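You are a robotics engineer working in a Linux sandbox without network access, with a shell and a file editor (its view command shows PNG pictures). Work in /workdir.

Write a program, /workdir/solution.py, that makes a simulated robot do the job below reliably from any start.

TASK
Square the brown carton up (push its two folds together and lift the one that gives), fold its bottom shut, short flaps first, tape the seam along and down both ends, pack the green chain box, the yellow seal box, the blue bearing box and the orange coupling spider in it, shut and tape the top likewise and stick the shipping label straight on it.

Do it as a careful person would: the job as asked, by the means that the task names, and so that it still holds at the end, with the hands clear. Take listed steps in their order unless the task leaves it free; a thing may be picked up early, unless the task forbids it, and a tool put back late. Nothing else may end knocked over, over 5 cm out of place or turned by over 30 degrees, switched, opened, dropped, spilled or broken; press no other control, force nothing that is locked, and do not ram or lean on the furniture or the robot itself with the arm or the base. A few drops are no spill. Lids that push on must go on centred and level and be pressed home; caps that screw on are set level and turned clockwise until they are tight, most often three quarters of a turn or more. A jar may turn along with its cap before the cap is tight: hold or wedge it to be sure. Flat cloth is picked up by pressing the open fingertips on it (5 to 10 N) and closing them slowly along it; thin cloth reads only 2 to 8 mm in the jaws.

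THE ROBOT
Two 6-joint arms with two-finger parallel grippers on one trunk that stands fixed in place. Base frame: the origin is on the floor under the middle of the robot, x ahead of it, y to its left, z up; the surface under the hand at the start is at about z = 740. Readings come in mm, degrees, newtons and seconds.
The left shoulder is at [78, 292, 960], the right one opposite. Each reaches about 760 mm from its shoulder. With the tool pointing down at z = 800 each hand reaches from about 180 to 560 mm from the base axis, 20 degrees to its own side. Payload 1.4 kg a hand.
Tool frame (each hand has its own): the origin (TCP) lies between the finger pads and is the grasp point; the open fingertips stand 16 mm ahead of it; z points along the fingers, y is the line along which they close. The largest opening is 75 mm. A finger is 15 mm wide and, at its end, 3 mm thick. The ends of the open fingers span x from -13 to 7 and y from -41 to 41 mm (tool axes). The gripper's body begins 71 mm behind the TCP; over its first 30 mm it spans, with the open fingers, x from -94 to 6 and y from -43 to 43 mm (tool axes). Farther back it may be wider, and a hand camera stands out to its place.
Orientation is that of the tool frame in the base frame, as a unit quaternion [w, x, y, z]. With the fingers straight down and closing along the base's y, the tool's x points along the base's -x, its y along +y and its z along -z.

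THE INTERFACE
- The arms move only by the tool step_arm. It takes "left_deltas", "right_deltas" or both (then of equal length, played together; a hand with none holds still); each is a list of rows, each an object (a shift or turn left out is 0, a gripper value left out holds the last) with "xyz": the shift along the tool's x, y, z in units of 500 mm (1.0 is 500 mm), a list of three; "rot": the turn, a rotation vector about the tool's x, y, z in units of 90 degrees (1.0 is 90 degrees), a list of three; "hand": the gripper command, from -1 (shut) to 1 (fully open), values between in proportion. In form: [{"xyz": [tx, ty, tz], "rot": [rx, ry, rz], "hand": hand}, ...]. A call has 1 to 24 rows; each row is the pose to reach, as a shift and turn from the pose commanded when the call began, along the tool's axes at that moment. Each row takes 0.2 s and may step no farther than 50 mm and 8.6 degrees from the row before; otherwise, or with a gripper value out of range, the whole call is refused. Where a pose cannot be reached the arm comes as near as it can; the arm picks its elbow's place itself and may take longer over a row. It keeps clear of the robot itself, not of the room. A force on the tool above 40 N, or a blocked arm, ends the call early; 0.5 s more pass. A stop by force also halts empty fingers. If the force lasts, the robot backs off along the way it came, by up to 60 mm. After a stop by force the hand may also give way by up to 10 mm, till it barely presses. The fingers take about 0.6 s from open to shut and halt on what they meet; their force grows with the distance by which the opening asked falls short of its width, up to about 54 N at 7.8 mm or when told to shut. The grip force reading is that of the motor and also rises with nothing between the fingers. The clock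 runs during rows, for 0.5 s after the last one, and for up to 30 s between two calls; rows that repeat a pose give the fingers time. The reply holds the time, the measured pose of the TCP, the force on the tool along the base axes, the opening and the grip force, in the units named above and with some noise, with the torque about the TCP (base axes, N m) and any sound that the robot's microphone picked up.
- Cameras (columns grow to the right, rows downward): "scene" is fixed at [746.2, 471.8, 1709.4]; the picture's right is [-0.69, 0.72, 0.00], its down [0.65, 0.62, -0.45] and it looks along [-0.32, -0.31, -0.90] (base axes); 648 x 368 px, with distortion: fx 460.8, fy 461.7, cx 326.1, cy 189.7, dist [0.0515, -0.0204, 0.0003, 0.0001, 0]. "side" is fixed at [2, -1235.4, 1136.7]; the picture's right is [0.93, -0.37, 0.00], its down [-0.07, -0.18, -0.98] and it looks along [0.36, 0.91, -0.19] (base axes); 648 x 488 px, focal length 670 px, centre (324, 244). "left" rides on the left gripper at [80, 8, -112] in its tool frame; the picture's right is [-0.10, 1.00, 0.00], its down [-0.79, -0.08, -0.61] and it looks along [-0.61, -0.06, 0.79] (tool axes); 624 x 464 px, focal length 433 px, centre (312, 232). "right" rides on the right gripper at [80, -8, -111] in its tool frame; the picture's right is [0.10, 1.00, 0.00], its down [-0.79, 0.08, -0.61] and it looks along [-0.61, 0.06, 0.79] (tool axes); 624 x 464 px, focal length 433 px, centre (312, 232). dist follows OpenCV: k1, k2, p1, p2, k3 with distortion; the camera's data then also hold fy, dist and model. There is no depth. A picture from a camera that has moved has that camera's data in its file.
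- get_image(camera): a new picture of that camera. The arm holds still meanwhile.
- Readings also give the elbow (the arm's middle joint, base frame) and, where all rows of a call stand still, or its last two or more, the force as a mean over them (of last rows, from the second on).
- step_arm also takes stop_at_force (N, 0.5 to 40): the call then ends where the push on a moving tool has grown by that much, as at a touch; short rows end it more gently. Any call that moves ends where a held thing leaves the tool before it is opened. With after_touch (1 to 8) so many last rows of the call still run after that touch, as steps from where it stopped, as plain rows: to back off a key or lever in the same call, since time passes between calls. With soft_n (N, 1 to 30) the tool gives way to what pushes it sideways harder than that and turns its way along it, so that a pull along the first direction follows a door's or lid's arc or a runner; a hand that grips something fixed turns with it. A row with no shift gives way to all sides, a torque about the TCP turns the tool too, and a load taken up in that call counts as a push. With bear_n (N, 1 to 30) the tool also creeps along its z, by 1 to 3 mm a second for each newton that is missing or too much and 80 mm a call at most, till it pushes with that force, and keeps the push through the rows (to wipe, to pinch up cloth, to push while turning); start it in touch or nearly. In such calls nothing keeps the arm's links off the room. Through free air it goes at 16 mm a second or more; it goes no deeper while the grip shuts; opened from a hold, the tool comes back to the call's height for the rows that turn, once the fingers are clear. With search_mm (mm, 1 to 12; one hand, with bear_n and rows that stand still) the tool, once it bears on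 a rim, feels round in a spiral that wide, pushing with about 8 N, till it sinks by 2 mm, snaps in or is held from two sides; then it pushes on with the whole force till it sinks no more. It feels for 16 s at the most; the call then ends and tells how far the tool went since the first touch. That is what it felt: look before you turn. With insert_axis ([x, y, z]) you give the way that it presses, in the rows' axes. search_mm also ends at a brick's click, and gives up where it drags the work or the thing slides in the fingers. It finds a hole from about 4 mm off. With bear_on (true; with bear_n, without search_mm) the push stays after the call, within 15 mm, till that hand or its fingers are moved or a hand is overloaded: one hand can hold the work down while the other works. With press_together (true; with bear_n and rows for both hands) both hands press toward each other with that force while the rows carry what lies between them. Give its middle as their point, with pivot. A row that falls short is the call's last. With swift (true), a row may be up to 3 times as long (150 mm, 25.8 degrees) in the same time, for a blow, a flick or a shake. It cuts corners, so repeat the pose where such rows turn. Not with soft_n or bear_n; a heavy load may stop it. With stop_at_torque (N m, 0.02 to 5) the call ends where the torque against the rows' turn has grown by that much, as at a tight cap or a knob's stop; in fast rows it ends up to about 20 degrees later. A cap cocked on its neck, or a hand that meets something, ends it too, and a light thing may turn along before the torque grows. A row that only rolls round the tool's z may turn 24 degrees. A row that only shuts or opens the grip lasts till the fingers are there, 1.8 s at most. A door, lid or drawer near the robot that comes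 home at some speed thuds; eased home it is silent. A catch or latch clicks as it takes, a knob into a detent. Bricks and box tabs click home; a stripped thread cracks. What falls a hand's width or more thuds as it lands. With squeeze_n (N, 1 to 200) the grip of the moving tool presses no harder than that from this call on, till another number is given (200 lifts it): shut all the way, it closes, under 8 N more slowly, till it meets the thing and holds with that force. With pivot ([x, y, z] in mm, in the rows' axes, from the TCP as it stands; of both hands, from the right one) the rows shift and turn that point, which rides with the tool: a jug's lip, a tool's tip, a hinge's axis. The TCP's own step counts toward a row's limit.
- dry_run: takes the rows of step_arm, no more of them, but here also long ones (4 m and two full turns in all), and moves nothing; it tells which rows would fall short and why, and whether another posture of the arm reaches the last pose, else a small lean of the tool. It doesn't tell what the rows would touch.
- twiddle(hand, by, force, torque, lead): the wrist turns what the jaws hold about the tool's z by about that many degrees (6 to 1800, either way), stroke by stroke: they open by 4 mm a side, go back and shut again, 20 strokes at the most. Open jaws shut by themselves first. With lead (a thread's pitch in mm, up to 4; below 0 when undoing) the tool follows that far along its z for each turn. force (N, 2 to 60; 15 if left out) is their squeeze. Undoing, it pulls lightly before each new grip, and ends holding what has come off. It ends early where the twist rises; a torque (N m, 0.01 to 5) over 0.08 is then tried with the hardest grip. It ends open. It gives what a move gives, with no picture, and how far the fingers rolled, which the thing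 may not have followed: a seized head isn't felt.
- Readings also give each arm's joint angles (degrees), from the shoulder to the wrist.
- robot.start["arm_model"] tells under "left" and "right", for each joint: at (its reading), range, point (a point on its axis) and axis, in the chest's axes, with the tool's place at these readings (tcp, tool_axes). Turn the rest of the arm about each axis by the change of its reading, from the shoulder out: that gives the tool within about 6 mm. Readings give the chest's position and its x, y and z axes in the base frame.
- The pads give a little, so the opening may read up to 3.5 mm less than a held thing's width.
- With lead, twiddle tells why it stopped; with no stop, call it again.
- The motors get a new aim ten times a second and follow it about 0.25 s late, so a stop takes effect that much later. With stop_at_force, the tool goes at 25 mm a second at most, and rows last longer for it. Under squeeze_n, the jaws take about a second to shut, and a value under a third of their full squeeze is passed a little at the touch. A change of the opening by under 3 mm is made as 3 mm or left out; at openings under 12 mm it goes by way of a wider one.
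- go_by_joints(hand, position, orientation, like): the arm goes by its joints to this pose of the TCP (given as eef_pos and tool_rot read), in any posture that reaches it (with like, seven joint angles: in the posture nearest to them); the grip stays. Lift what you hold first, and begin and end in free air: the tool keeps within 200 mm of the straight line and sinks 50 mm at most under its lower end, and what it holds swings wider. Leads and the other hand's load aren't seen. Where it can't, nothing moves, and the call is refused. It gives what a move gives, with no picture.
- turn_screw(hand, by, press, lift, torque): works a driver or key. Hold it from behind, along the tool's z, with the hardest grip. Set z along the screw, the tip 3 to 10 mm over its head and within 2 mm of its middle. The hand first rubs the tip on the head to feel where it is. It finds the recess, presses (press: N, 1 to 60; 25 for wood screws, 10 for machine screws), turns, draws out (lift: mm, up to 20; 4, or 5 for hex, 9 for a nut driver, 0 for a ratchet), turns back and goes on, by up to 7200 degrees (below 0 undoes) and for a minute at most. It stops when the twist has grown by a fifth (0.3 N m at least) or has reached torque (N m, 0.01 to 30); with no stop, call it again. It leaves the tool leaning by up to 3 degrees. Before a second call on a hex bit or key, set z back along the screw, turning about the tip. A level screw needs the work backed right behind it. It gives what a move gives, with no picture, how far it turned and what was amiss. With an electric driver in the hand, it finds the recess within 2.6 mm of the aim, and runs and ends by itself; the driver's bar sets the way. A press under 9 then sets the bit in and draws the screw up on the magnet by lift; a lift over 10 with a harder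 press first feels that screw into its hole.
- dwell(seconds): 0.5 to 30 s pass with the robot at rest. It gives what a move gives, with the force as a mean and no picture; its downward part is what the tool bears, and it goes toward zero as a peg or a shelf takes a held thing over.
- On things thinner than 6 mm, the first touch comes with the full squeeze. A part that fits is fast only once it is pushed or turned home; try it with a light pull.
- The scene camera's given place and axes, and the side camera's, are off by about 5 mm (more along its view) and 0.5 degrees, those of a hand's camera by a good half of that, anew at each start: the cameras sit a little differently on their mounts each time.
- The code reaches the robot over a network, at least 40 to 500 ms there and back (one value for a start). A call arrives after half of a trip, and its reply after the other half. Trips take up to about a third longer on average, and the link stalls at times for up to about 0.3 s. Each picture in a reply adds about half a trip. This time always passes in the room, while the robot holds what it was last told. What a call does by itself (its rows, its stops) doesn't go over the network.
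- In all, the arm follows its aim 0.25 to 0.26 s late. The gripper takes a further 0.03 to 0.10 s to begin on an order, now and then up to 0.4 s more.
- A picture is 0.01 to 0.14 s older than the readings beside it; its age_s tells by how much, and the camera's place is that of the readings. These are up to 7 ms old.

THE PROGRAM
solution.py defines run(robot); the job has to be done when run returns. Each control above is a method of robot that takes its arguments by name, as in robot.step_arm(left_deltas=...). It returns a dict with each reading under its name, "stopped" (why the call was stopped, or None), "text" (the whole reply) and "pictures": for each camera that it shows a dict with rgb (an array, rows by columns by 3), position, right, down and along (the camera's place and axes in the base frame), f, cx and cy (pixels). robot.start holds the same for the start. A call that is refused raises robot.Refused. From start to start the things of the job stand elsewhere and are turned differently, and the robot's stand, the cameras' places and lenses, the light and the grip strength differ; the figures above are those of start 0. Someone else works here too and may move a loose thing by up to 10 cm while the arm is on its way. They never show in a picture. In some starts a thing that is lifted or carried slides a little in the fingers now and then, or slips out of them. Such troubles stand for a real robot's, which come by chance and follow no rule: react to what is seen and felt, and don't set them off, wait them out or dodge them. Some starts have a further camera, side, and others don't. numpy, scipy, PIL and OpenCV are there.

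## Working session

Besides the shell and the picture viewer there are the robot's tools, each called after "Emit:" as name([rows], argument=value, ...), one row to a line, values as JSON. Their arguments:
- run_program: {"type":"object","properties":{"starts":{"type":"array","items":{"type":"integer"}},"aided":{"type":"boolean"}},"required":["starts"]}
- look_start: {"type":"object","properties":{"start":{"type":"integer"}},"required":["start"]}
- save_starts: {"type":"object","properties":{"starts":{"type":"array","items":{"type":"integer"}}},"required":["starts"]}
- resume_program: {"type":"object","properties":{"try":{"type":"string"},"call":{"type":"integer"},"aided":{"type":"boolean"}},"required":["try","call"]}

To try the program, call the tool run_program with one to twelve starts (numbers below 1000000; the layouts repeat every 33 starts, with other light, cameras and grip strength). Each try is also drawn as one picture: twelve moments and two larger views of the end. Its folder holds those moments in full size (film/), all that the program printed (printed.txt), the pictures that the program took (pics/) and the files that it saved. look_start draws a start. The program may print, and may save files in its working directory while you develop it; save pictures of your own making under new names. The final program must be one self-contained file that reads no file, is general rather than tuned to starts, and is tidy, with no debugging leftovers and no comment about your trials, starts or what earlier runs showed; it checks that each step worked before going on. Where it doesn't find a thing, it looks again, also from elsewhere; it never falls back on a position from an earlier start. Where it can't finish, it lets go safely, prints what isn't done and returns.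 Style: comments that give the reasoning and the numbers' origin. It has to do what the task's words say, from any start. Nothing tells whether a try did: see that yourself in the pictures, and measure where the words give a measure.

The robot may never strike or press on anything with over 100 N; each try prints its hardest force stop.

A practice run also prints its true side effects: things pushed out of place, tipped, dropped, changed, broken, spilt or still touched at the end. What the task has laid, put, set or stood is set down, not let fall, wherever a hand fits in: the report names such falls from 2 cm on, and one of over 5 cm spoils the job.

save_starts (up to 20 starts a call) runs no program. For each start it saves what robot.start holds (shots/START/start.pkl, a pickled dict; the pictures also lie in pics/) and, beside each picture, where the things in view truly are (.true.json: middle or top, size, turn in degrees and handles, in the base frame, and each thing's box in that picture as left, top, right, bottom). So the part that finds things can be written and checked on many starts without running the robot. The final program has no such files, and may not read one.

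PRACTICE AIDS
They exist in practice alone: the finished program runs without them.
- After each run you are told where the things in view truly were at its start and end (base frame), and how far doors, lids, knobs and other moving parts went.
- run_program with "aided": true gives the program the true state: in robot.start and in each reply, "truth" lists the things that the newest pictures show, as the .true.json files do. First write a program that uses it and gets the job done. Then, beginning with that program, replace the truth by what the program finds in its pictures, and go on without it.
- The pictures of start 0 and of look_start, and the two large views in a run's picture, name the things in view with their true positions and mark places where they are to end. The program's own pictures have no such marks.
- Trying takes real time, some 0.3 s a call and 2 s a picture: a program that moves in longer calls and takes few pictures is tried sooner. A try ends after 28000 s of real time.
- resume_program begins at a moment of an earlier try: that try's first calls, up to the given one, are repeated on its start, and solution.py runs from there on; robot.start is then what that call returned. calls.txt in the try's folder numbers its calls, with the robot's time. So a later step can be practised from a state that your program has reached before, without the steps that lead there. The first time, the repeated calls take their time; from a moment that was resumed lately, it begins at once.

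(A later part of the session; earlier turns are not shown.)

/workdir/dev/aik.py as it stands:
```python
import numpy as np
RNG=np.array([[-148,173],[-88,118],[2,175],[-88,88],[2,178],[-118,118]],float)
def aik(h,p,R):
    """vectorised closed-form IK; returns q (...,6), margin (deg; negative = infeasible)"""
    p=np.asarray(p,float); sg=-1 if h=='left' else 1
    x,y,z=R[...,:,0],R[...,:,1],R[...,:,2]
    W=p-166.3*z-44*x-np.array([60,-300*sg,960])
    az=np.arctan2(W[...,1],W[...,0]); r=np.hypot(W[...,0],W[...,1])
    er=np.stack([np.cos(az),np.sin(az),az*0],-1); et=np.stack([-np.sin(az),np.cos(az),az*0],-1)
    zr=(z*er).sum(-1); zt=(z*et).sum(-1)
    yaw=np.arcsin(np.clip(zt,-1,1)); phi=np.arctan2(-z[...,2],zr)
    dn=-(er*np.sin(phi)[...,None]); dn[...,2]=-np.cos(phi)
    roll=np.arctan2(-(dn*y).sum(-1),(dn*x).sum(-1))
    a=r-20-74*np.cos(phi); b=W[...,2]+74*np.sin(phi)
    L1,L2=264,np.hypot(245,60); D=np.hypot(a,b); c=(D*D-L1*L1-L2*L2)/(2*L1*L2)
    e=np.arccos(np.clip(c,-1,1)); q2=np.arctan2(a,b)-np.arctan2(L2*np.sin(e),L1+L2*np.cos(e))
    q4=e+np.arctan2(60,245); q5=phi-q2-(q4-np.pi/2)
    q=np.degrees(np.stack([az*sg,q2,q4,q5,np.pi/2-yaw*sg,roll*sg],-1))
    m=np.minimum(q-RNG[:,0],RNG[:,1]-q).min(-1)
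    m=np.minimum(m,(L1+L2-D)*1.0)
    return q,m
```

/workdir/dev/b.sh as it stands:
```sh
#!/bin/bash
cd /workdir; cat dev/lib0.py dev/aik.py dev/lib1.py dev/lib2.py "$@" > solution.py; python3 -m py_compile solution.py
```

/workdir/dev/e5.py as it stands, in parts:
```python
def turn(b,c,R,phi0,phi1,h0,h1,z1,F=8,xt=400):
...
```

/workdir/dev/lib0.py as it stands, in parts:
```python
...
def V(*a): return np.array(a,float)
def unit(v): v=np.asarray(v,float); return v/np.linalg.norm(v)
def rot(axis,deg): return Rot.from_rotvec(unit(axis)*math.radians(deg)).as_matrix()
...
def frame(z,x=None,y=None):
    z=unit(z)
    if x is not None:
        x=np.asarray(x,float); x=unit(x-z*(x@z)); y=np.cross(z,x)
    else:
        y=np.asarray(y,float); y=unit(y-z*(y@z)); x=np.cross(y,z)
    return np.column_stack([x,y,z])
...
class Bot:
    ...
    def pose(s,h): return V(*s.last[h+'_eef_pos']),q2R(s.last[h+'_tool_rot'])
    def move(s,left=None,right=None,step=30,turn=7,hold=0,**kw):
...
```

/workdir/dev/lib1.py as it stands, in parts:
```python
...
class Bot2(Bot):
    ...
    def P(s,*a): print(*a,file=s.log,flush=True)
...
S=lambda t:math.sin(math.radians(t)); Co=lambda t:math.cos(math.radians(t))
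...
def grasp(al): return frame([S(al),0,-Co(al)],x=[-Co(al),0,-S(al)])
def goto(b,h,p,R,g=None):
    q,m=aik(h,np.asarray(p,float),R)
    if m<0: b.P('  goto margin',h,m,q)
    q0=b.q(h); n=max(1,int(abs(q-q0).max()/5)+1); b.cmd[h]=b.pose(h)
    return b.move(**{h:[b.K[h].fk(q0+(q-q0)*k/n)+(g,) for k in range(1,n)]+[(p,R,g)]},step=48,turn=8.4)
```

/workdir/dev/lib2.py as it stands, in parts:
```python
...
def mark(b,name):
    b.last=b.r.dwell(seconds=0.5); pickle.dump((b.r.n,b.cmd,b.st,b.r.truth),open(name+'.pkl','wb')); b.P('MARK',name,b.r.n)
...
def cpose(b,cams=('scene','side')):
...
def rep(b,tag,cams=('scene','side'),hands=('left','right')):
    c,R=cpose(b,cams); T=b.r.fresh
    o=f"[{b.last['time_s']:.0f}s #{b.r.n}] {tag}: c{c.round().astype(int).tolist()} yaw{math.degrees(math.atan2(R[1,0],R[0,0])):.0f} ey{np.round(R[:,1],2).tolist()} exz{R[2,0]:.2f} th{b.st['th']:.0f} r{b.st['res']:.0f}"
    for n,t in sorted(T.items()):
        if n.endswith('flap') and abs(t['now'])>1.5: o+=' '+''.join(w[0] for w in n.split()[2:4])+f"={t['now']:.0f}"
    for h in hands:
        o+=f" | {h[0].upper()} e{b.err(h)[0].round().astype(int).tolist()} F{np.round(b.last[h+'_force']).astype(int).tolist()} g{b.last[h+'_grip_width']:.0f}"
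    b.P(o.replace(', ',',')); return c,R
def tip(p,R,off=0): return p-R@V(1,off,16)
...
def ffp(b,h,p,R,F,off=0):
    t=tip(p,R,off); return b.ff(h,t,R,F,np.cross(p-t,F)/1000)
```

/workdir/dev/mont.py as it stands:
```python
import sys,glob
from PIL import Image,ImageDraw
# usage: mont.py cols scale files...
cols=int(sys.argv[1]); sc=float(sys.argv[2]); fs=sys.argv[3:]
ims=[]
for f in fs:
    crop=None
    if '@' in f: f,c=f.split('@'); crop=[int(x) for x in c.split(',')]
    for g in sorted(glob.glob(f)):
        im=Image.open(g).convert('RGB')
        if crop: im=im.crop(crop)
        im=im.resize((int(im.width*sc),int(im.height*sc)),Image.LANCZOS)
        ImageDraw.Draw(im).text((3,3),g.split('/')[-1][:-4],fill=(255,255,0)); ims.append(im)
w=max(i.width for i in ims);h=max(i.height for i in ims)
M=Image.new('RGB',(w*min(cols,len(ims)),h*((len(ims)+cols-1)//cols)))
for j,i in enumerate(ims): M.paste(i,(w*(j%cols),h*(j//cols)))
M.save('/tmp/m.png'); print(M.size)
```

View /tmp/m.png

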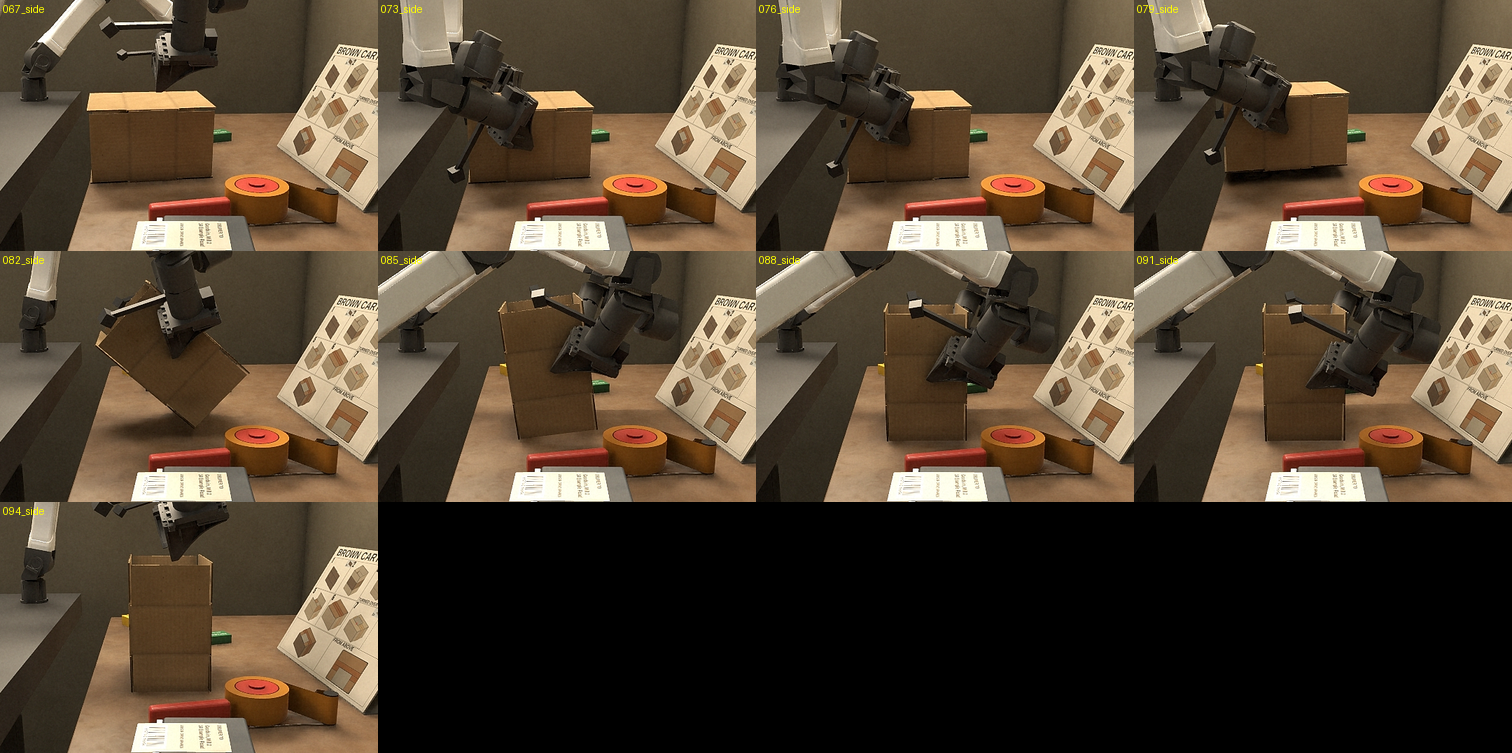

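```bash
cd /workdir
cat > dev/e6.py <<'E'
FROM='017_start1/stood'
def main(robot,b):
    c,R=rep(b,'start')
    ex=unit(R[:,0]*[1,1,0]); ey=np.cross(Z,ex); top=c+Z*46.7
    def sh(a,r=55,tilt=38,off=4):
        o={}
        for h,sg in(('left',1),('right',-1)):
            i=ex*sg; Rt=frame(i*S(tilt)-Z*Co(tilt),x=-i)
            o[h]=(tip(top-i*105+(i*S(a)+Z*Co(a))*r+(-i*Co(a)+Z*S(a))*off,Rt),Rt,0)
        return o
    def mv(L,**k): return b.move(**{h:[a[h] for a in L] for h in('left','right')},**k)
    for h in('left','right'): goto(b,h,*sh(0,95,off=35)[h])
    mv([sh(0,55,off=25)]); rep(b,'near')
    for a in (30,60,90,110,130,140):
        mv([sh(a-20),sh(a-10),sh(a)],step=8,hold=1); rep(b,f'a{a}')
    mv([sh(a) for a in range(130,20,-10)],step=8); mv([sh(20,100,off=20)]); rep(b,'released'); mark(b,'short')
    def lg(a,r=55,off=4):
        o={}
        for h,sg in(('left',1),('right',-1)):
            i=ey*sg; Rt=rot(ex,20)@frame(ex*sg*S(25)-Z*Co(25),x=-ey)
            o[h]=(tip(top+Z*4.3-i*75-ex*sg*60+(i*S(a)+Z*Co(a))*r+(-i*Co(a)+Z*S(a))*off,Rt),Rt,0)
        return o
    for h in('left','right'): goto(b,h,*lg(0,110,off=35)[h])
    mv([lg(0,55,off=35)]); rep(b,'near')
    for a in (30,60,90,100):
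        mv([lg(a-20),lg(a-10),lg(a)],step=8,hold=1); rep(b,f'a{a}')
    mv([lg(a) for a in range(90,10,-10)],step=8); mv([lg(10,110,off=20)]); rep(b,'released'); mark(b,'long')
E
dev/b.sh dev/e6.py
```

```text
(no output)
```

Emit:
resume_program(try="017_start1", call=82, aided=true)

```text
start 1: the program ran to its end; ended at 144 s after 53 calls; force stops 2, the hardest at 49 N; side effects: none; picture: runs/018_start1/film.png
truly, at the start (base frame, mm): brown carton middle [352.0, 144.0, 742.0], turned -84.0 degrees; green chain box middle [525.0, 297.0, 752.0], turned -163.0 degrees; brown carton inside top [307.0, 140.0, 818.0], turned -84.0 degrees; yellow seal box middle [315.0, 507.0, 755.0], turned 119.0 degrees; blue bearing box middle [373.0, 340.0, 750.0], turned 1.0 degrees; orange coupling spider middle [498.0, 421.0, 749.0], turned 128.0 degrees; shipping label middle [388.0, -412.0, 815.0], turned -95.0 degrees; brown carton back bottom flap middle [278.0, -14.0, 751.0], turned to 0.0 degrees (shut 90.0, open 0.0); brown carton right bottom flap middle [285.0, -43.0, 744.0], turned to -0.0 degrees (shut 90.0, open 0.0); brown carton back wall middle [366.0, -5.0, 751.0], turned to 178.0 degrees (shut 90.0, open 0.0); brown carton front bottom flap middle [263.0, 136.0, 742.0], turned to 0.0 degrees (shut 90.0, open 0.0); brown carton right wall middle [369.0, -35.0, 744.0], turned to 2.0 degrees (shut 90.0, open 0.0); brown carton left bottom flap middle [264.0, 166.0, 748.0], turned to 0.0 degrees (shut 90.0, open 0.0); brown carton left wall middle [349.0, 174.0, 748.0], turned to 2.0 degrees (shut 90.0, open 0.0); brown carton back top flap middle [455.0, 4.0, 751.0], turned to 0.0 degrees (shut 90.0, open 0.0); brown carton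 right top flap middle [454.0, -27.0, 744.0], turned to -0.0 degrees (shut 90.0, open 0.0)
truly, at the end (base frame, mm): brown carton middle [324.0, 88.0, 866.0], turned -132.0 degrees; green chain box middle [525.0, 297.0, 752.0], turned -163.0 degrees; brown carton inside top [381.0, 37.0, 911.0], turned -132.0 degrees; yellow seal box middle [315.0, 507.0, 755.0], turned 119.0 degrees; blue bearing box middle [374.0, 337.0, 750.0], turned 1.0 degrees; orange coupling spider middle [498.0, 421.0, 749.0], turned 128.0 degrees; shipping label middle [388.0, -412.0, 815.0], turned -95.0 degrees; brown carton back bottom flap middle [437.0, -15.0, 955.0], turned to 1.4 degrees (shut 90.0, open 0.0); brown carton front bottom flap middle [325.0, 88.0, 955.0], turned to 1.4 degrees (shut 90.0, open 0.0); brown carton right bottom flap middle [334.0, -16.0, 924.0], turned to 74.1 degrees (shut 90.0, open 0.0); brown carton left bottom flap middle [428.0, 89.0, 924.0], turned to 73.7 degrees (shut 90.0, open 0.0); brown carton back wall middle [437.0, -16.0, 866.0], turned to 90.7 degrees (shut 90.0, open 0.0); brown carton right wall middle [309.0, -43.0, 866.0], turned to 89.3 degrees (shut 90.0, open 0.0); brown carton left wall middle [452.0, 116.0, 866.0], turned to 89.3 degrees (shut 90.0, open 0.0); brown carton back top flap middle [438.0, -16.0, 778.0], turned to -0.5 degrees (shut 90.0, open 0.0); brown carton front top flap middle [325.0, 88.0, 778.0], turned to 1.9 degrees (shut 90.0, open 0.0)
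truly, parts that move: brown carton back bottom flap turns from 90 (shut) to 0 (open) degrees: 0 at the start, -1.5 to 10.6 on the way, 1.4 at the end; brown carton right bottom flap turns from 90 (shut) to 0 (open) degrees: -0 at the start, -0 to 135.6 on the way, 74.1 at the end; brown carton back wall turns from 90 (shut) to 0 (open) degrees: 178 at the start, 88.8 to 178 on the way, 90.7 at the end; brown carton front bottom flap turns from 90 (shut) to 0 (open) degrees: 0 at the start, -1.4 to 10.8 on the way, 1.4 at the end; brown carton right wall turns from 90 (shut) to 0 (open) degrees: 2 at the start, 2 to 91.2 on the way, 89.3 at the end; brown carton left bottom flap turns from 90 (shut) to 0 (open) degrees: 0 at the start, 0 to 134.5 on the way, 73.7 at the end; brown carton left wall turns from 90 (shut) to 0 (open) degrees: 2 at the start, 2 to 91.2 on the way, 89.3 at the end; brown carton back top flap turns from 90 (shut) to 0 (open) degrees: 0 at the start, -1.4 to 14 on the way, -0.5 at the end
```

```bash
cd /workdir && cat runs/018_start1/log.txt | cut -c1-200; python3 dev/mont.py 5 0.8 'runs/018_start1/pics/[1-9]*scene.png@150,0,560,300'
```

```text
[82s #84] start: c[393,33,866] yaw-90 ey[0.0,-0.0,-1.0] exz0.00 th87 r1 | L e[-3,2,1] F[2,0,2] g0 | R e[-1,2,1] F[2,0,-1] g0
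[91s #89] near: c[393,33,866] yaw-90 ey[0.0,-0.0,-1.0] exz0.00 th87 r1 | L e[0,2,-2] F[3,1,2] g0 | R e[0,-3,0] F[1,-1,0] g0
[94s #92] a30: c[393,32,866] yaw-90 ey[0.0,0.0,-1.0] exz-0.00 th87 r1 lb=22 rb=19 | L e[0,11,-3] F[0,5,2] g0 | R e[-4,-15,-4] F[-2,-5,1] g0
[96s #95] a60: c[394,32,866] yaw-90 ey[0.0,0.0,-1.0] exz-0.00 th87 r1 lb=54 rb=54 | L e[0,9,-2] F[-1,5,3] g0 | R e[-1,-13,-3] F[-1,-3,4] g0
[99s #98] a90: c[396,33,866] yaw-90 ey[0.0,-0.0,-1.0] exz0.00 th87 r1 lb=91 rb=93 | L e[2,6,1] F[0,2,4] g0 | R e[1,-7,0] F[0,-2,4] g0
[101s #101] a110: c[396,32,866] yaw-90 ey[0.0,0.0,-1.0] exz-0.00 th87 r1 lb=108 rb=108 | L e[4,-3,4] F[0,-1,4] g0 | R e[5,2,5] F[0,1,4] g0
[103s #104] a130: c[396,32,866] yaw-90 ey[0.0,0.0,-1.0] exz-0.00 th87 r1 lb=125 rb=125 | L e[4,-5,5] F[0,-2,3] g0 | R e[5,4,5] F[0,2,3] g0
[105s #107] a140: c[396,32,866] yaw-90 ey[0.0,0.0,-1.0] exz-0.00 th87 r1 lb=134 rb=136 | L e[4,-6,4] F[0,-2,2] g0 | R e[5,4,5] F[1,2,3] g0
[112s #111] released: c[395,32,866] yaw-90 ey[-0.0,0.0,-1.0] exz-0.00 th87 r1 lb=74 rb=74 | L e[0,0,0] F[-3,0,-1] g0 | R e[1,-2,-2] F[-2,0,0] g0
MARK short 112
  goto margin right -0.021412913413428214 [24.6 54.1 13.8 84.  75.1 23.6]
[123s #117] near: c[395,32,866] yaw-90 ey[-0.0,-0.0,-1.0] exz0.00 th87 r1 lb=74 rb=74 | L e[-1,0,-1] F[-1,-1,1] g0 | R e[-1,1,-2] F[5,2,2] g0
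[126s #120] a30: c[398,29,866] yaw-98 ey[-0.0,0.0,-1.0] exz-0.00 th90 r1 bb=10 bt=3 fb=10 ft=-2 lb=74 rb=75 | L e[-14,3,1] F[-9,5,12] g0 | R e[23,-4,5] F[9,-4,4] g0
[128s #123] a60: c[413,27,865] yaw-99 ey[0.0,0.0,-1.0] exz-0.00 th90 r1 bb=11 bt=14 fb=11 ft=-14 lb=74 rb=75 | L e[-22,-1,12] F[-16,13,32] g0 | R e[56,-6,20] F[15,-7,6] g0
  STOP stopped in row 2 (left hand): the force on the tool passed its limit at 41 N (the readings are from after the stop); the commanded pose is now the measured one
[130s #126] a90: c[416,18,866] yaw-105 ey[0.0,-0.0,-1.0] exz0.00 th90 r1 bb=3 bt=2 fb=3 ft=-2 lb=74 rb=74 | L e[0,0,0] F[-1,0,2] g0 | R e[0,0,0] F[0,-2,4] g0
  STOP stopped in row 17 (left hand): the force on the tool passed its limit at 49 N (the readings are from after the stop); the commanded pose is now the measured one
[134s #129] a100: c[446,16,866] yaw-105 ey[-0.0,0.0,-1.0] exz-0.00 th90 r1 bb=4 fb=10 ft=-8 lb=74 rb=74 | L e[0,0,0] F[-5,2,6] g0 | R e[0,0,0] F[-1,-2,7] g0
[143s #134] released: c[381,36,866] yaw-132 ey[-0.0,-0.0,-1.0] exz0.00 th89 r1 ft=2 lb=74 rb=74 | L e[1,0,-6] F[0,0,-2] g0 | R e[-15,-1,-14] F[-4,-2,-3] g0
MARK long 135
(1640, 720)
```

View /tmp/m.png

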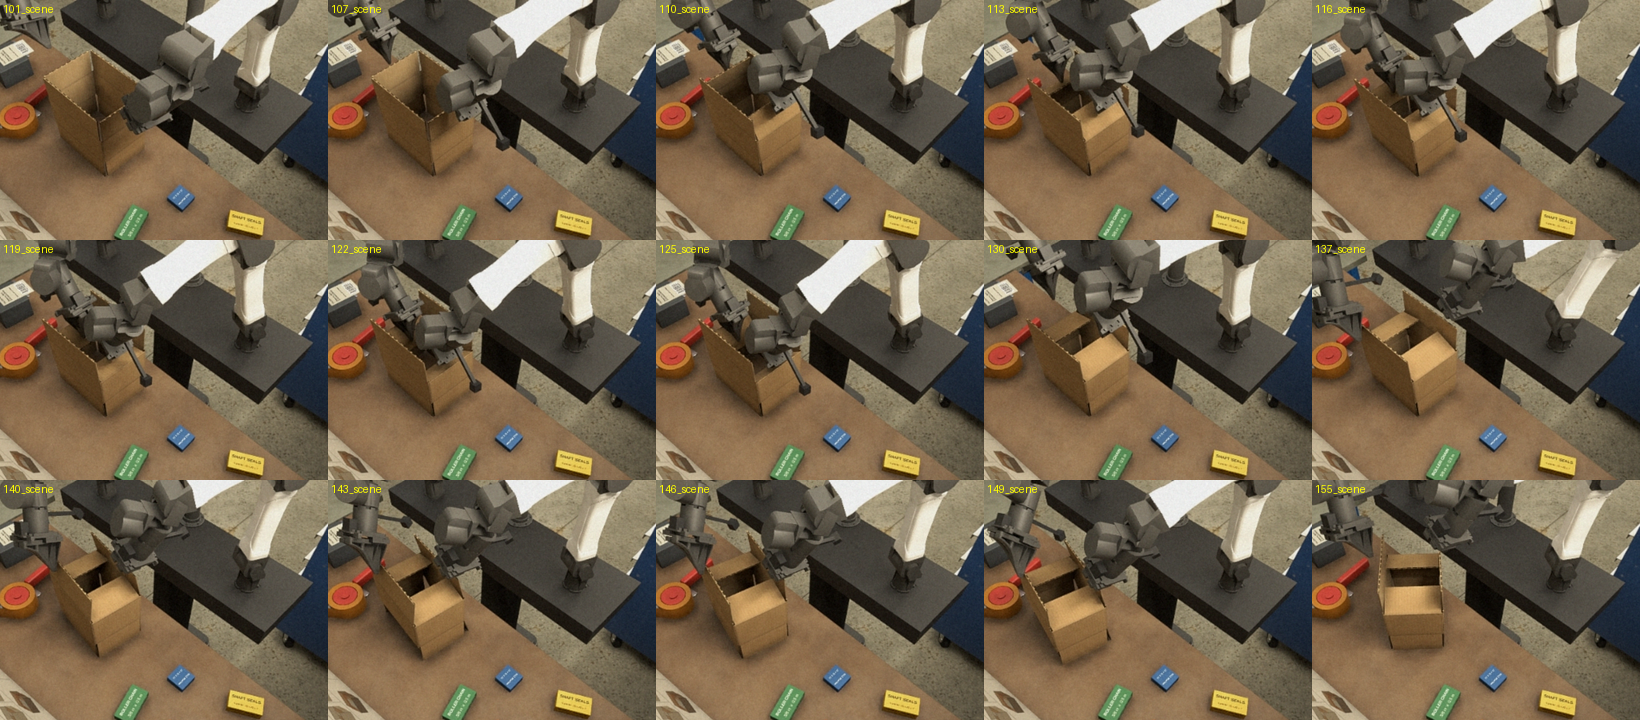

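```bash
cd /workdir
cat > /tmp/s.py <<'E'
exec(open('/workdir/dev/lib0.py').read()); exec(open('/workdir/dev/aik.py').read())
import sys
S=lambda t:math.sin(math.radians(t)); Co=lambda t:math.cos(math.radians(t)); Z=V(0,0,1)
def gunframe(d,lam):
    xg=-Z*Co(lam)-d*S(lam); zg=np.cross(Z,d); return np.column_stack([xg,np.cross(zg,xg),zg])
l0,l1=float(sys.argv[1]),float(sys.argv[2])
path=[(-120,-42,l0),(-120,12,l0),(0,12,(l0+l1)/2),(120,12,l1),(120,-42,l1)]
C=np.array([[x,y,0] for x in range(340,561,20) for y in range(-120,181,20)],float)
for h in('right','left'):
 for da in range(0,360,15):
  d=V(Co(da),S(da),0); o=[]
  for typ,als,gx in(('A',range(-20,61,10),(-75,-120,-165)),('Ap',range(70,201,10),(-165,)),('B',range(-60,31,10),(-75,-120,-165))):
    best=(-999,)
    for al in als:
      for g in gx:
        Rt=frame([S(al),0,-Co(al)],x=V(Co(al),0,S(al))*(1 if typ=='B' else -1))
        m=np.full(len(C),99.)
        for top in(922,851):
          for s,z,lam in path:
            G=gunframe(d,lam); p=C+d*s+Z*(top+z)+G@V(g-108,36,0)
            m=np.minimum(m,aik(h,p,np.broadcast_to(G@Rt,(len(C),3,3)))[1])
        i=m.argmax()
        if m[i]>best[0]: best=(round(m[i]),typ,al,g,int(C[i,0]),int(C[i,1]))
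    if best[0]>-6: o.append(best)
  if o: print(h,da,o)
E
python3 /tmp/s.py 10 55
```

```text
right 60 [(-2, 'B', 0, -75, 360, -120)]
right 75 [(13, 'B', 0, -75, 440, -120)]
right 90 [(29, 'B', 0, -75, 540, -120)]
right 105 [(42, 'B', 0, -120, 560, -120)]
right 120 [(48, 'B', 0, -165, 560, -40)]
right 135 [(50, 'B', 10, -75, 520, 100)]
right 150 [(48, 'B', 0, -165, 380, 180)]
right 165 [(-3, 'A', 20, -75, 500, -120), (47, 'B', 20, -75, 340, 160)]
right 180 [(-4, 'A', 30, -75, 420, 0), (27, 'B', 10, -120, 340, 140)]
right 195 [(-1, 'A', 10, -75, 340, -60), (7, 'B', 0, -120, 340, 160)]
right 240 [(2, 'Ap', 190, -165, 560, -120)]
right 255 [(21, 'Ap', 180, -165, 560, -120)]
right 270 [(42, 'Ap', 170, -165, 540, -120)]
right 285 [(45, 'Ap', 170, -165, 520, -40)]
right 300 [(48, 'Ap', 180, -165, 540, 20)]
right 315 [(48, 'Ap', 180, -165, 440, 160)]
right 330 [(43, 'Ap', 180, -165, 340, 160)]
right 345 [(21, 'Ap', 190, -165, 340, 20)]
left 0 [(11, 'B', 0, -75, 340, 0)]
left 15 [(28, 'B', 0, -75, 340, -120)]
left 30 [(41, 'B', 0, -120, 360, -120)]
left 45 [(48, 'B', 0, -165, 440, -120)]
left 60 [(51, 'B', 10, -75, 560, -60)]
left 75 [(47, 'B', 20, -75, 520, 20)]
left 90 [(-4, 'A', 30, -75, 360, -60), (46, 'B', 20, -75, 560, 140)]
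left 105 [(-3, 'A', 20, -75, 440, 0), (35, 'B', 20, -75, 560, 180)]
left 120 [(-1, 'A', 20, -75, 500, 100), (15, 'B', 30, -75, 340, 180)]
left 135 [(2, 'A', 10, -75, 400, 180), (-5, 'B', 0, -165, 500, 140)]
left 165 [(2, 'Ap', 180, -165, 340, -120)]
left 180 [(22, 'Ap', 170, -165, 340, -100)]
left 195 [(43, 'Ap', 170, -165, 340, -120)]
left 210 [(45, 'Ap', 170, -165, 440, -60)]
left 225 [(48, 'Ap', 180, -165, 520, -80)]
left 240 [(48, 'Ap', 180, -165, 560, 40)]
left 255 [(43, 'Ap', 180, -165, 560, 180)]
left 270 [(31, 'Ap', 190, -165, 520, 180)]
left 285 [(15, 'Ap', 190, -165, 420, 180)]
left 300 [(-5, 'Ap', 190, -165, 360, 180)]
```

```bash
cd /workdir
cat > dev/e7.py <<'E'
FROM='018_start1/short'
def main(robot,b):
    c,R=rep(b,'start')
    ex=unit(R[:,0]*[1,1,0]); ey=np.cross(Z,ex); top=c+Z*46.7
    def sh(h,a,r=55,tilt=38,off=4):
        i=ex*(1 if h=='left' else -1); Rt=frame(i*S(tilt)-Z*Co(tilt),x=-i)
        return (tip(top-i*105+(i*S(a)+Z*Co(a))*r+(-i*Co(a)+Z*S(a))*off,Rt),Rt,0)
    b.move(left=[sh('left',50),sh('left',75),sh('left',100)],right=[sh('right',50),sh('right',75),sh('right',100)],step=10)
    for h,top_a in(('left',160),('right',170)):
        b.move(**{h:[sh(h,100,tilt=5)]+[sh(h,a,tilt=5-(a-100)*.1) for a in range(110,top_a+1,10)]},step=8,hold=1); rep(b,f'{h} {top_a}')
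        b.move(**{h:[sh(h,a,tilt=5) for a in range(top_a-10,99,-10)]+[sh(h,100,tilt=40)]},step=10)
    b.move(left=[sh('left',75),sh('left',30,80)],right=[sh('right',75),sh('right',30,80)],step=10)
    c,R=rep(b,'released'); mark(b,'short')
    ex=unit(R[:,0]*[1,1,0]); ey=np.cross(Z,ex); top=c+Z*46.7
    def lg(a,r=55,off=4,F=0):
        o={}
        for h,sg in(('left',1),('right',-1)):
            i=ey*sg; Rt=rot(ex,25 if h=='left' else 15)@frame(ex*sg*S(30)-Z*Co(30),x=-ey)
            o[h]=ffp(b,h,top+Z*4.3-i*75-ex*sg*35+(i*S(a)+Z*Co(a))*r+(-i*Co(a)+Z*S(a))*off,Rt,F*(i*Co(a)-Z*S(a)))+(0,)
        return o
    def mv(L,**k): return b.move(**{h:[a[h] for a in L] for h in('left','right')},**k)
    for h in('left','right'): goto(b,h,*lg(0,110,off=35)[h])
    mv([lg(0,55,off=35)]); rep(b,'near')
    for a in (30,60,90):
        if not mv([lg(a-20,F=3),lg(a-10,F=4),lg(a,F=5)],step=8,hold=1): return
        rep(b,f'a{a}')
    mark(b,'long')
    mv([lg(a) for a in range(80,10,-10)],step=8); mv([lg(10,110,off=20)]); rep(b,'released')
E
dev/b.sh dev/e7.py
```

```text
(no output)
```

Emit:
resume_program(try="018_start1", call=112, aided=true)

```text
start 1: the program ran to its end; ended at 159 s after 34 calls; force stops 0; side effects: none; picture: runs/019_start1/film.png
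truly, at the start (base frame, mm): brown carton middle [352.0, 144.0, 742.0], turned -84.0 degrees; green chain box middle [525.0, 297.0, 752.0], turned -163.0 degrees; brown carton inside top [307.0, 140.0, 818.0], turned -84.0 degrees; yellow seal box middle [315.0, 507.0, 755.0], turned 119.0 degrees; blue bearing box middle [373.0, 340.0, 750.0], turned 1.0 degrees; orange coupling spider middle [498.0, 421.0, 749.0], turned 128.0 degrees; shipping label middle [388.0, -412.0, 815.0], turned -95.0 degrees; brown carton back bottom flap middle [278.0, -14.0, 751.0], turned to 0.0 degrees (shut 90.0, open 0.0); brown carton right bottom flap middle [285.0, -43.0, 744.0], turned to -0.0 degrees (shut 90.0, open 0.0); brown carton back wall middle [366.0, -5.0, 751.0], turned to 178.0 degrees (shut 90.0, open 0.0); brown carton front bottom flap middle [263.0, 136.0, 742.0], turned to 0.0 degrees (shut 90.0, open 0.0); brown carton right wall middle [369.0, -35.0, 744.0], turned to 2.0 degrees (shut 90.0, open 0.0); brown carton left bottom flap middle [264.0, 166.0, 748.0], turned to 0.0 degrees (shut 90.0, open 0.0); brown carton left wall middle [349.0, 174.0, 748.0], turned to 2.0 degrees (shut 90.0, open 0.0); brown carton back top flap middle [455.0, 4.0, 751.0], turned to 0.0 degrees (shut 90.0, open 0.0); brown carton right top flap middle [454.0, -27.0, 744.0], turned to -0.0 degrees (shut 90.0, open 0.0)
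truly, at the end (base frame, mm): brown carton middle [342.0, 67.0, 866.0], turned -125.0 degrees; green chain box middle [525.0, 297.0, 752.0], turned -163.0 degrees; brown carton inside top [404.0, 23.0, 911.0], turned -125.0 degrees; yellow seal box middle [315.0, 507.0, 755.0], turned 119.0 degrees; blue bearing box middle [374.0, 337.0, 750.0], turned 1.0 degrees; orange coupling spider middle [498.0, 421.0, 749.0], turned 128.0 degrees; shipping label middle [388.0, -412.0, 815.0], turned -95.0 degrees; brown carton back bottom flap middle [461.0, -19.0, 955.0], turned to 9.6 degrees (shut 90.0, open 0.0); brown carton front bottom flap middle [346.0, 64.0, 955.0], turned to 7.8 degrees (shut 90.0, open 0.0); brown carton right bottom flap middle [365.0, -35.0, 920.0], turned to 79.7 degrees (shut 90.0, open 0.0); brown carton left bottom flap middle [443.0, 79.0, 918.0], turned to 82.8 degrees (shut 90.0, open 0.0); brown carton back wall middle [466.0, -23.0, 866.0], turned to 91.0 degrees (shut 90.0, open 0.0); brown carton right wall middle [343.0, -65.0, 866.0], turned to 89.0 degrees (shut 90.0, open 0.0); brown carton left wall middle [465.0, 110.0, 866.0], turned to 89.0 degrees (shut 90.0, open 0.0); brown carton back top flap middle [465.0, -22.0, 778.0], turned to 1.4 degrees (shut 90.0, open 0.0); brown carton front top flap middle [341.0, 67.0, 778.0], turned to -0.2 degrees (shut 90.0, open 0.0)
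truly, parts that move: brown carton back bottom flap turns from 90 (shut) to 0 (open) degrees: 0 at the start, -1.5 to 24 on the way, 9.6 at the end; brown carton right bottom flap turns from 90 (shut) to 0 (open) degrees: -0 at the start, -0 to 135.6 on the way, 79.7 at the end; brown carton back wall turns from 90 (shut) to 0 (open) degrees: 178 at the start, 89.7 to 178 on the way, 91 at the end; brown carton front bottom flap turns from 90 (shut) to 0 (open) degrees: 0 at the start, -1.4 to 20.5 on the way, 7.8 at the end; brown carton right wall turns from 90 (shut) to 0 (open) degrees: 2 at the start, 2 to 90.3 on the way, 89 at the end; brown carton left bottom flap turns from 90 (shut) to 0 (open) degrees: 0 at the start, 0 to 150 on the way, 82.8 at the end; brown carton left wall turns from 90 (shut) to 0 (open) degrees: 2 at the start, 2 to 90.3 on the way, 89 at the end; brown carton back top flap turns from 90 (shut) to 0 (open) degrees: 0 at the start, 0 to 14.9 on the way, 1.4 at the end
```

```bash
cd /workdir && cat runs/019_start1/log.txt | cut -c1-200; python3 dev/mont.py 5 0.8 'runs/019_start1/pics/[1-9]*scene.png@150,0,560,300'
```

```text
[113s #114] start: c[395,32,866] yaw-90 ey[-0.0,0.0,-1.0] exz-0.00 th87 r1 lb=74 rb=74 | L e[0,1,1] F[-2,0,0] g0 | R e[1,-2,-2] F[-1,0,-2] g0
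[121s #118] left 160: c[395,38,866] yaw-90 ey[0.0,0.0,-1.0] exz-0.00 th87 r1 lb=150 rb=110 | L e[4,-6,-2] F[2,-3,1] g0 | R e[2,-1,-2] F[1,0,0] g0
  REACH [('right', 'row 13 (row 13: the arm would meet the other arm; short by 8.0 mm and 1.0 degrees)')]
[128s #122] right 170: c[392,34,866] yaw-89 ey[0.0,0.0,-1.0] exz-0.00 th87 r1 lb=108 rb=135 | L e[0,3,-3] F[-1,1,0] g0 | R e[0,0,0] F[-2,-1,3] g0
[134s #126] released: c[389,5,866] yaw-91 ey[-0.0,-0.0,-1.0] exz0.00 th87 r1 lb=83 rb=80 | L e[1,1,-3] F[-1,0,-1] g0 | R e[-1,1,-3] F[-2,-1,-1] g0
MARK short 127
[145s #132] near: c[389,5,866] yaw-91 ey[-0.0,-0.0,-1.0] exz0.00 th87 r1 lb=83 rb=80 | L e[-1,1,4] F[1,0,1] g0 | R e[0,0,0] F[5,2,1] g0
[148s #135] a30: c[399,23,866] yaw-117 ey[-0.0,-0.0,-1.0] exz0.00 th90 r1 bb=15 fb=15 lb=83 rb=80 | L e[-20,6,-6] F[-7,3,2] g0 | R e[28,1,6] F[8,-2,4] g0
[150s #138] a60: c[402,23,866] yaw-117 ey[0.0,-0.0,-1.0] exz0.00 th90 r1 bb=17 bt=2 fb=17 lb=83 rb=80 | L e[-31,6,-3] F[-11,5,6] g0 | R e[43,1,14] F[9,-4,7] g0
[153s #141] a90: c[417,15,865] yaw-118 ey[-0.0,0.0,-1.0] exz-0.00 th90 r1 bb=23 bt=15 fb=18 ft=-13 lb=83 rb=82 | L e[-17,-2,10] F[-12,7,21] g0 | R e[55,-1,25] F[10,-11,18] g0
MARK long 142
[159s #146] released: c[404,22,866] yaw-125 ey[-0.0,0.0,-1.0] exz0.00 th89 r1 bb=10 fb=8 lb=83 rb=80 | L e[0,-1,1] F[1,0,-2] g0 | R e[0,-1,0] F[-4,-1,-2] g0
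(1640, 480)
```

View /tmp/m.png

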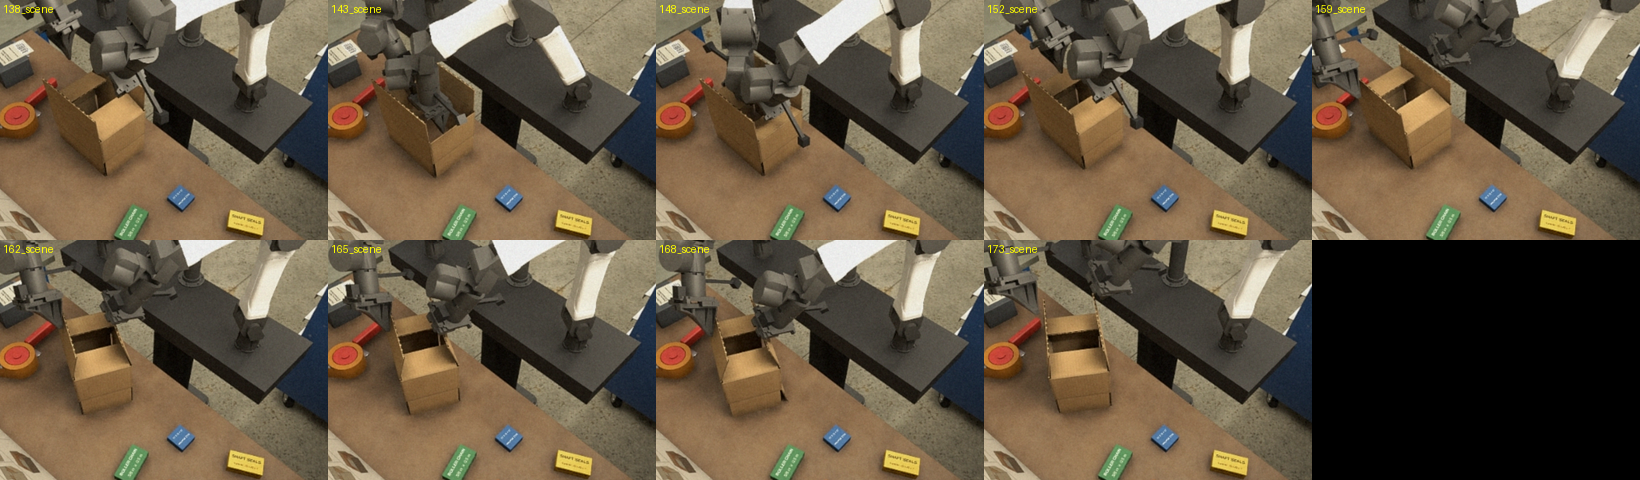

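```bash
cd /workdir && cat > dev/e8.py <<'E'
FROM='019_start1/short'
def main(robot,b):
    for h,top_a,wait in(('left',160,0),('left',160,0),('left',160,20),('left',175,0),('right',140,20),('right',160,20),('right',160,0)):
        c,R=cpose(b)
        ex=unit(R[:,0]*[1,1,0]); ey=np.cross(Z,ex); top=c+Z*46.7
        def sh(h,a,r=55,tilt=38,off=4):
            i=ex*(1 if h=='left' else -1); Rt=frame(i*S(tilt)-Z*Co(tilt),x=-i)
            return (tip(top-i*105+(i*S(a)+Z*Co(a))*r+(-i*Co(a)+Z*S(a))*off,Rt),Rt,0)
        o='left' if h=='right' else 'right'
        b.move(**{h:[sh(h,70,tilt=10),sh(h,100,tilt=10)],o:[sh(o,70,45,tilt=52),sh(o,105,45,tilt=52)]},step=10)
        b.move(**{h:[sh(h,a,tilt=10-(a-100)*.1) for a in range(110,top_a+1,10)]},step=8,hold=1); rep(b,f'{h} {top_a} wait {wait}')
        if wait: b.last=robot.dwell(seconds=wait)
        b.move(**{h:[sh(h,a,tilt=10) for a in range(top_a-10,99,-10)]},step=10)
        b.move(**{h:sh(h,65,tilt=10),o:sh(o,65,45,tilt=52)},step=10); rep(b,'   released',hands=())
    b.last=robot.dwell(seconds=30); rep(b,'30s'); mark(b,'short')
E
dev/b.sh dev/e8.py
```

```text
(no output)
```

Emit:
resume_program(try="019_start1", call=127, aided=true)

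```text
start 1: the program ran to its end; ended at 294 s after 77 calls; force stops 0; side effects: none; picture: runs/020_start1/film.png
truly, at the start (base frame, mm): brown carton middle [352.0, 144.0, 742.0], turned -84.0 degrees; green chain box middle [525.0, 297.0, 752.0], turned -163.0 degrees; brown carton inside top [307.0, 140.0, 818.0], turned -84.0 degrees; yellow seal box middle [315.0, 507.0, 755.0], turned 119.0 degrees; blue bearing box middle [373.0, 340.0, 750.0], turned 1.0 degrees; orange coupling spider middle [498.0, 421.0, 749.0], turned 128.0 degrees; shipping label middle [388.0, -412.0, 815.0], turned -95.0 degrees; brown carton back bottom flap middle [278.0, -14.0, 751.0], turned to 0.0 degrees (shut 90.0, open 0.0); brown carton right bottom flap middle [285.0, -43.0, 744.0], turned to -0.0 degrees (shut 90.0, open 0.0); brown carton back wall middle [366.0, -5.0, 751.0], turned to 178.0 degrees (shut 90.0, open 0.0); brown carton front bottom flap middle [263.0, 136.0, 742.0], turned to 0.0 degrees (shut 90.0, open 0.0); brown carton right wall middle [369.0, -35.0, 744.0], turned to 2.0 degrees (shut 90.0, open 0.0); brown carton left bottom flap middle [264.0, 166.0, 748.0], turned to 0.0 degrees (shut 90.0, open 0.0); brown carton left wall middle [349.0, 174.0, 748.0], turned to 2.0 degrees (shut 90.0, open 0.0); brown carton back top flap middle [455.0, 4.0, 751.0], turned to 0.0 degrees (shut 90.0, open 0.0); brown carton right top flap middle [454.0, -27.0, 744.0], turned to -0.0 degrees (shut 90.0, open 0.0)
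truly, at the end (base frame, mm): brown carton middle [312.0, 3.0, 866.0], turned -91.0 degrees; green chain box middle [525.0, 297.0, 752.0], turned -163.0 degrees; brown carton inside top [389.0, 1.0, 911.0], turned -91.0 degrees; yellow seal box middle [315.0, 507.0, 755.0], turned 119.0 degrees; blue bearing box middle [374.0, 337.0, 750.0], turned 1.0 degrees; orange coupling spider middle [498.0, 421.0, 749.0], turned 128.0 degrees; shipping label middle [388.0, -412.0, 815.0], turned -95.0 degrees; brown carton left bottom flap middle [389.0, 68.0, 906.0], turned to 101.3 degrees (shut 90.0, open 0.0); brown carton right bottom flap middle [389.0, -71.0, 906.0], turned to 101.1 degrees (shut 90.0, open 0.0); brown carton left wall middle [391.0, 105.0, 866.0], turned to 87.4 degrees (shut 90.0, open 0.0); brown carton front bottom flap middle [311.0, 3.0, 955.0], turned to -1.4 degrees (shut 90.0, open 0.0); brown carton back bottom flap middle [467.0, -7.0, 955.0], turned to -1.4 degrees (shut 90.0, open 0.0); brown carton right wall middle [387.0, -109.0, 866.0], turned to 87.4 degrees (shut 90.0, open 0.0); brown carton back wall middle [466.0, -7.0, 866.0], turned to 92.6 degrees (shut 90.0, open 0.0); brown carton left top flap middle [391.0, 105.0, 782.0], turned to 0.0 degrees (shut 90.0, open 0.0); brown carton right top flap middle [387.0, -109.0, 782.0], turned to -0.0 degrees (shut 90.0, open 0.0)
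truly, parts that move: brown carton back bottom flap turns from 90 (shut) to 0 (open) degrees: 0 at the start, -1.5 to 0 on the way, -1.4 at the end; brown carton right bottom flap turns from 90 (shut) to 0 (open) degrees: -0 at the start, -0 to 148.8 on the way, 101.1 at the end; brown carton back wall turns from 90 (shut) to 0 (open) degrees: 178 at the start, 92.6 to 178 on the way, 92.6 at the end; brown carton front bottom flap turns from 90 (shut) to 0 (open) degrees: 0 at the start, -1.4 to 0 on the way, -1.4 at the end; brown carton right wall turns from 90 (shut) to 0 (open) degrees: 2 at the start, 2 to 87.4 on the way, 87.4 at the end; brown carton left bottom flap turns from 90 (shut) to 0 (open) degrees: 0 at the start, 0 to 158.8 on the way, 101.3 at the end; brown carton left wall turns from 90 (shut) to 0 (open) degrees: 2 at the start, 2 to 87.4 on the way, 87.4 at the end; brown carton back top flap turns from 90 (shut) to 0 (open) degrees: 0 at the start, 0 to 0.7 on the way, 0.7 at the end
```

```bash
cd /workdir && cat runs/020_start1/log.txt | cut -c1-200
```

```text
[142s #133] left 160 wait 0: c[389,8,866] yaw-91 ey[-0.0,-0.0,-1.0] exz0.00 th87 r1 lb=151 rb=109 | L e[3,-7,-1] F[1,-3,1] g0 | R e[1,2,2] F[1,0,2] g0
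[145s #137]    released: c[389,7,866] yaw-91 ey[-0.0,-0.0,-1.0] exz0.00 th87 r1 lb=87 rb=80
[150s #143] left 160 wait 0: c[389,8,866] yaw-91 ey[-0.0,0.0,-1.0] exz-0.00 th87 r1 lb=154 rb=109 | L e[2,-7,-1] F[-2,-1,0] g0 | R e[0,1,2] F[1,0,2] g0
[154s #147]    released: c[389,8,866] yaw-91 ey[-0.0,0.0,-1.0] exz-0.00 th87 r1 lb=89 rb=80
[159s #153] left 160 wait 20: c[389,8,866] yaw-91 ey[-0.0,0.0,-1.0] exz-0.00 th87 r1 lb=154 rb=110 | L e[2,-7,-1] F[2,-4,1] g0 | R e[1,2,1] F[0,0,2] g0
[184s #158]    released: c[389,8,866] yaw-91 ey[-0.0,0.0,-1.0] exz-0.00 th87 r1 lb=94 rb=80
[189s #164] left 175 wait 0: c[390,14,866] yaw-91 ey[0.0,0.0,-1.0] exz-0.00 th87 r1 lb=159 rb=111 | L e[3,-6,-3] F[-1,-1,1] g0 | R e[0,2,2] F[0,0,2] g0
[193s #168]    released: c[390,14,866] yaw-91 ey[0.0,0.0,-1.0] exz-0.00 th87 r1 lb=95 rb=80
[199s #174] right 140 wait 20: c[390,14,866] yaw-91 ey[0.0,0.0,-1.0] exz-0.00 th87 r1 lb=110 rb=135 | L e[2,0,1] F[0,0,1] g0 | R e[1,5,0] F[0,2,2] g0
[223s #179]    released: c[390,13,866] yaw-91 ey[0.0,-0.0,-1.0] exz0.00 th87 r1 lb=95 rb=80
[228s #185] right 160 wait 20: c[389,4,866] yaw-91 ey[-0.0,-0.0,-1.0] exz0.00 th87 r1 lb=113 rb=147 | L e[2,0,2] F[1,0,3] g0 | R e[0,7,-3] F[1,3,2] g0
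[252s #190]    released: c[389,5,866] yaw-91 ey[-0.0,-0.0,-1.0] exz0.00 th87 r1 lb=101 rb=101
[258s #196] right 160 wait 0: c[389,-2,866] yaw-91 ey[-0.0,-0.0,-1.0] exz0.00 th87 r1 lb=110 rb=149 | L e[2,-1,3] F[0,-1,2] g0 | R e[-1,6,-2] F[2,3,1] g0
[262s #200]    released: c[389,-2,866] yaw-91 ey[-0.0,-0.0,-1.0] exz0.00 th87 r1 lb=101 rb=101
[293s #203] 30s: c[389,-2,866] yaw-91 ey[-0.0,-0.0,-1.0] exz0.00 th87 r1 lb=101 rb=101 | L e[1,1,-1] F[0,0,0] g0 | R e[-2,1,-3] F[1,1,-1] g0
MARK short 204
```

```bash
cd /workdir
cat > dev/e9.py <<'E'
FROM='020_start1/short'
def graspB(al): return frame([S(al),0,-Co(al)],x=[Co(al),0,S(al)])
def main(robot,b):
    b.move(left=(b.cmd['left'][0]+V(0,30,110),None),right=(b.cmd['right'][0]+V(0,-30,110),None))
    c,R=rep(b,'start')
    ex=unit(R[:,0]*[1,1,0]); ey=np.cross(Z,ex); top=c+Z*51
    RL=frame(ex*S(52)-Z*Co(52),x=-ex); RR=rot(ex,12)@frame(-ex*S(45)-Z*Co(45),x=-ey)
    def lg(a,r=55,off=5,F=0):
        o={}
        for h,sg,Rt in(('left',1,RL),('right',-1,RR)):
            i=ey*sg
            o[h]=ffp(b,h,top-i*75-ex*55+(i*S(a)+Z*Co(a))*r+(-i*Co(a)+Z*S(a))*off,Rt,F*(i*Co(a)-Z*S(a)))+(0,)
        return o
    def mv(L,**k): return b.move(**{h:[a[h] for a in L] for h in('left','right')},**k)
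    for h in('left','right'): goto(b,h,*lg(0,110,off=35)[h])
    mv([lg(0,55,off=35)]); rep(b,'near')
    for a in (30,60,90):
        if not mv([lg(a-20,F=3),lg(a-10,F=4),lg(a,F=5)],step=8,hold=1): return
        rep(b,f'a{a}')
    mark(b,'long')
    b.move(left=ffp(b,'left',top-ex*65+Z*4,RL,-Z*6)+(75,),step=3,hold=3); rep(b,'straddle')
    b.move(left=ffp(b,'left',top-ex*65+Z*4,RL,-Z*14)+(75,),step=5,hold=1)
    b.move(right=(b.cmd['right'][0]+V(0,-30,60),None)); rep(b,'held',('scene','side','left')); mark(b,'held')
    G=rot(Z,9); H=V(409,-239,769); grip=H+G@V(42,0,-4); Rt=grasp(10)
    goto(b,'right',grip+Z*120,G@Rt,60); b.move(right=(grip,None),step=12,hold=2); b.move(right=(None,None,0),hold=5)
    b.move(right=(grip+Z*70,None),step=15)
    G2=rot(Z,80); g2=V(575,-285,765)
    b.move(right=(g2+Z*70,G2@Rt)); b.move(right=(g2+Z*3,None),step=6,hold=2); b.move(right=(None,None,60),hold=4); p=b.pose('right')[0]
    b.move(right=(g2+Z*80,None)); rep(b,'parked',('scene','side','right')); g=robot.fresh.get('red tape gun'); b.P(g,p)
    if g: G2=rot(Z,g['yaw']); g2=V(*g['handles'][0])+G2@V(42,0,-4)
    Rt=graspB(10)
    goto(b,'right',g2+Z*70,G2@Rt,60); b.move(right=(g2,None),step=12,hold=2); b.move(right=(None,None,0),hold=5); rep(b,'regrasp',('scene','side','right'))
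    b.move(right=(g2+V(-60,0,200),None),step=15); rep(b,'lifted'); b.P(robot.fresh.get('red tape gun'),b.pose('right')); mark(b,'gun')
E
dev/b.sh dev/e9.py
```

```text
(no output)
```

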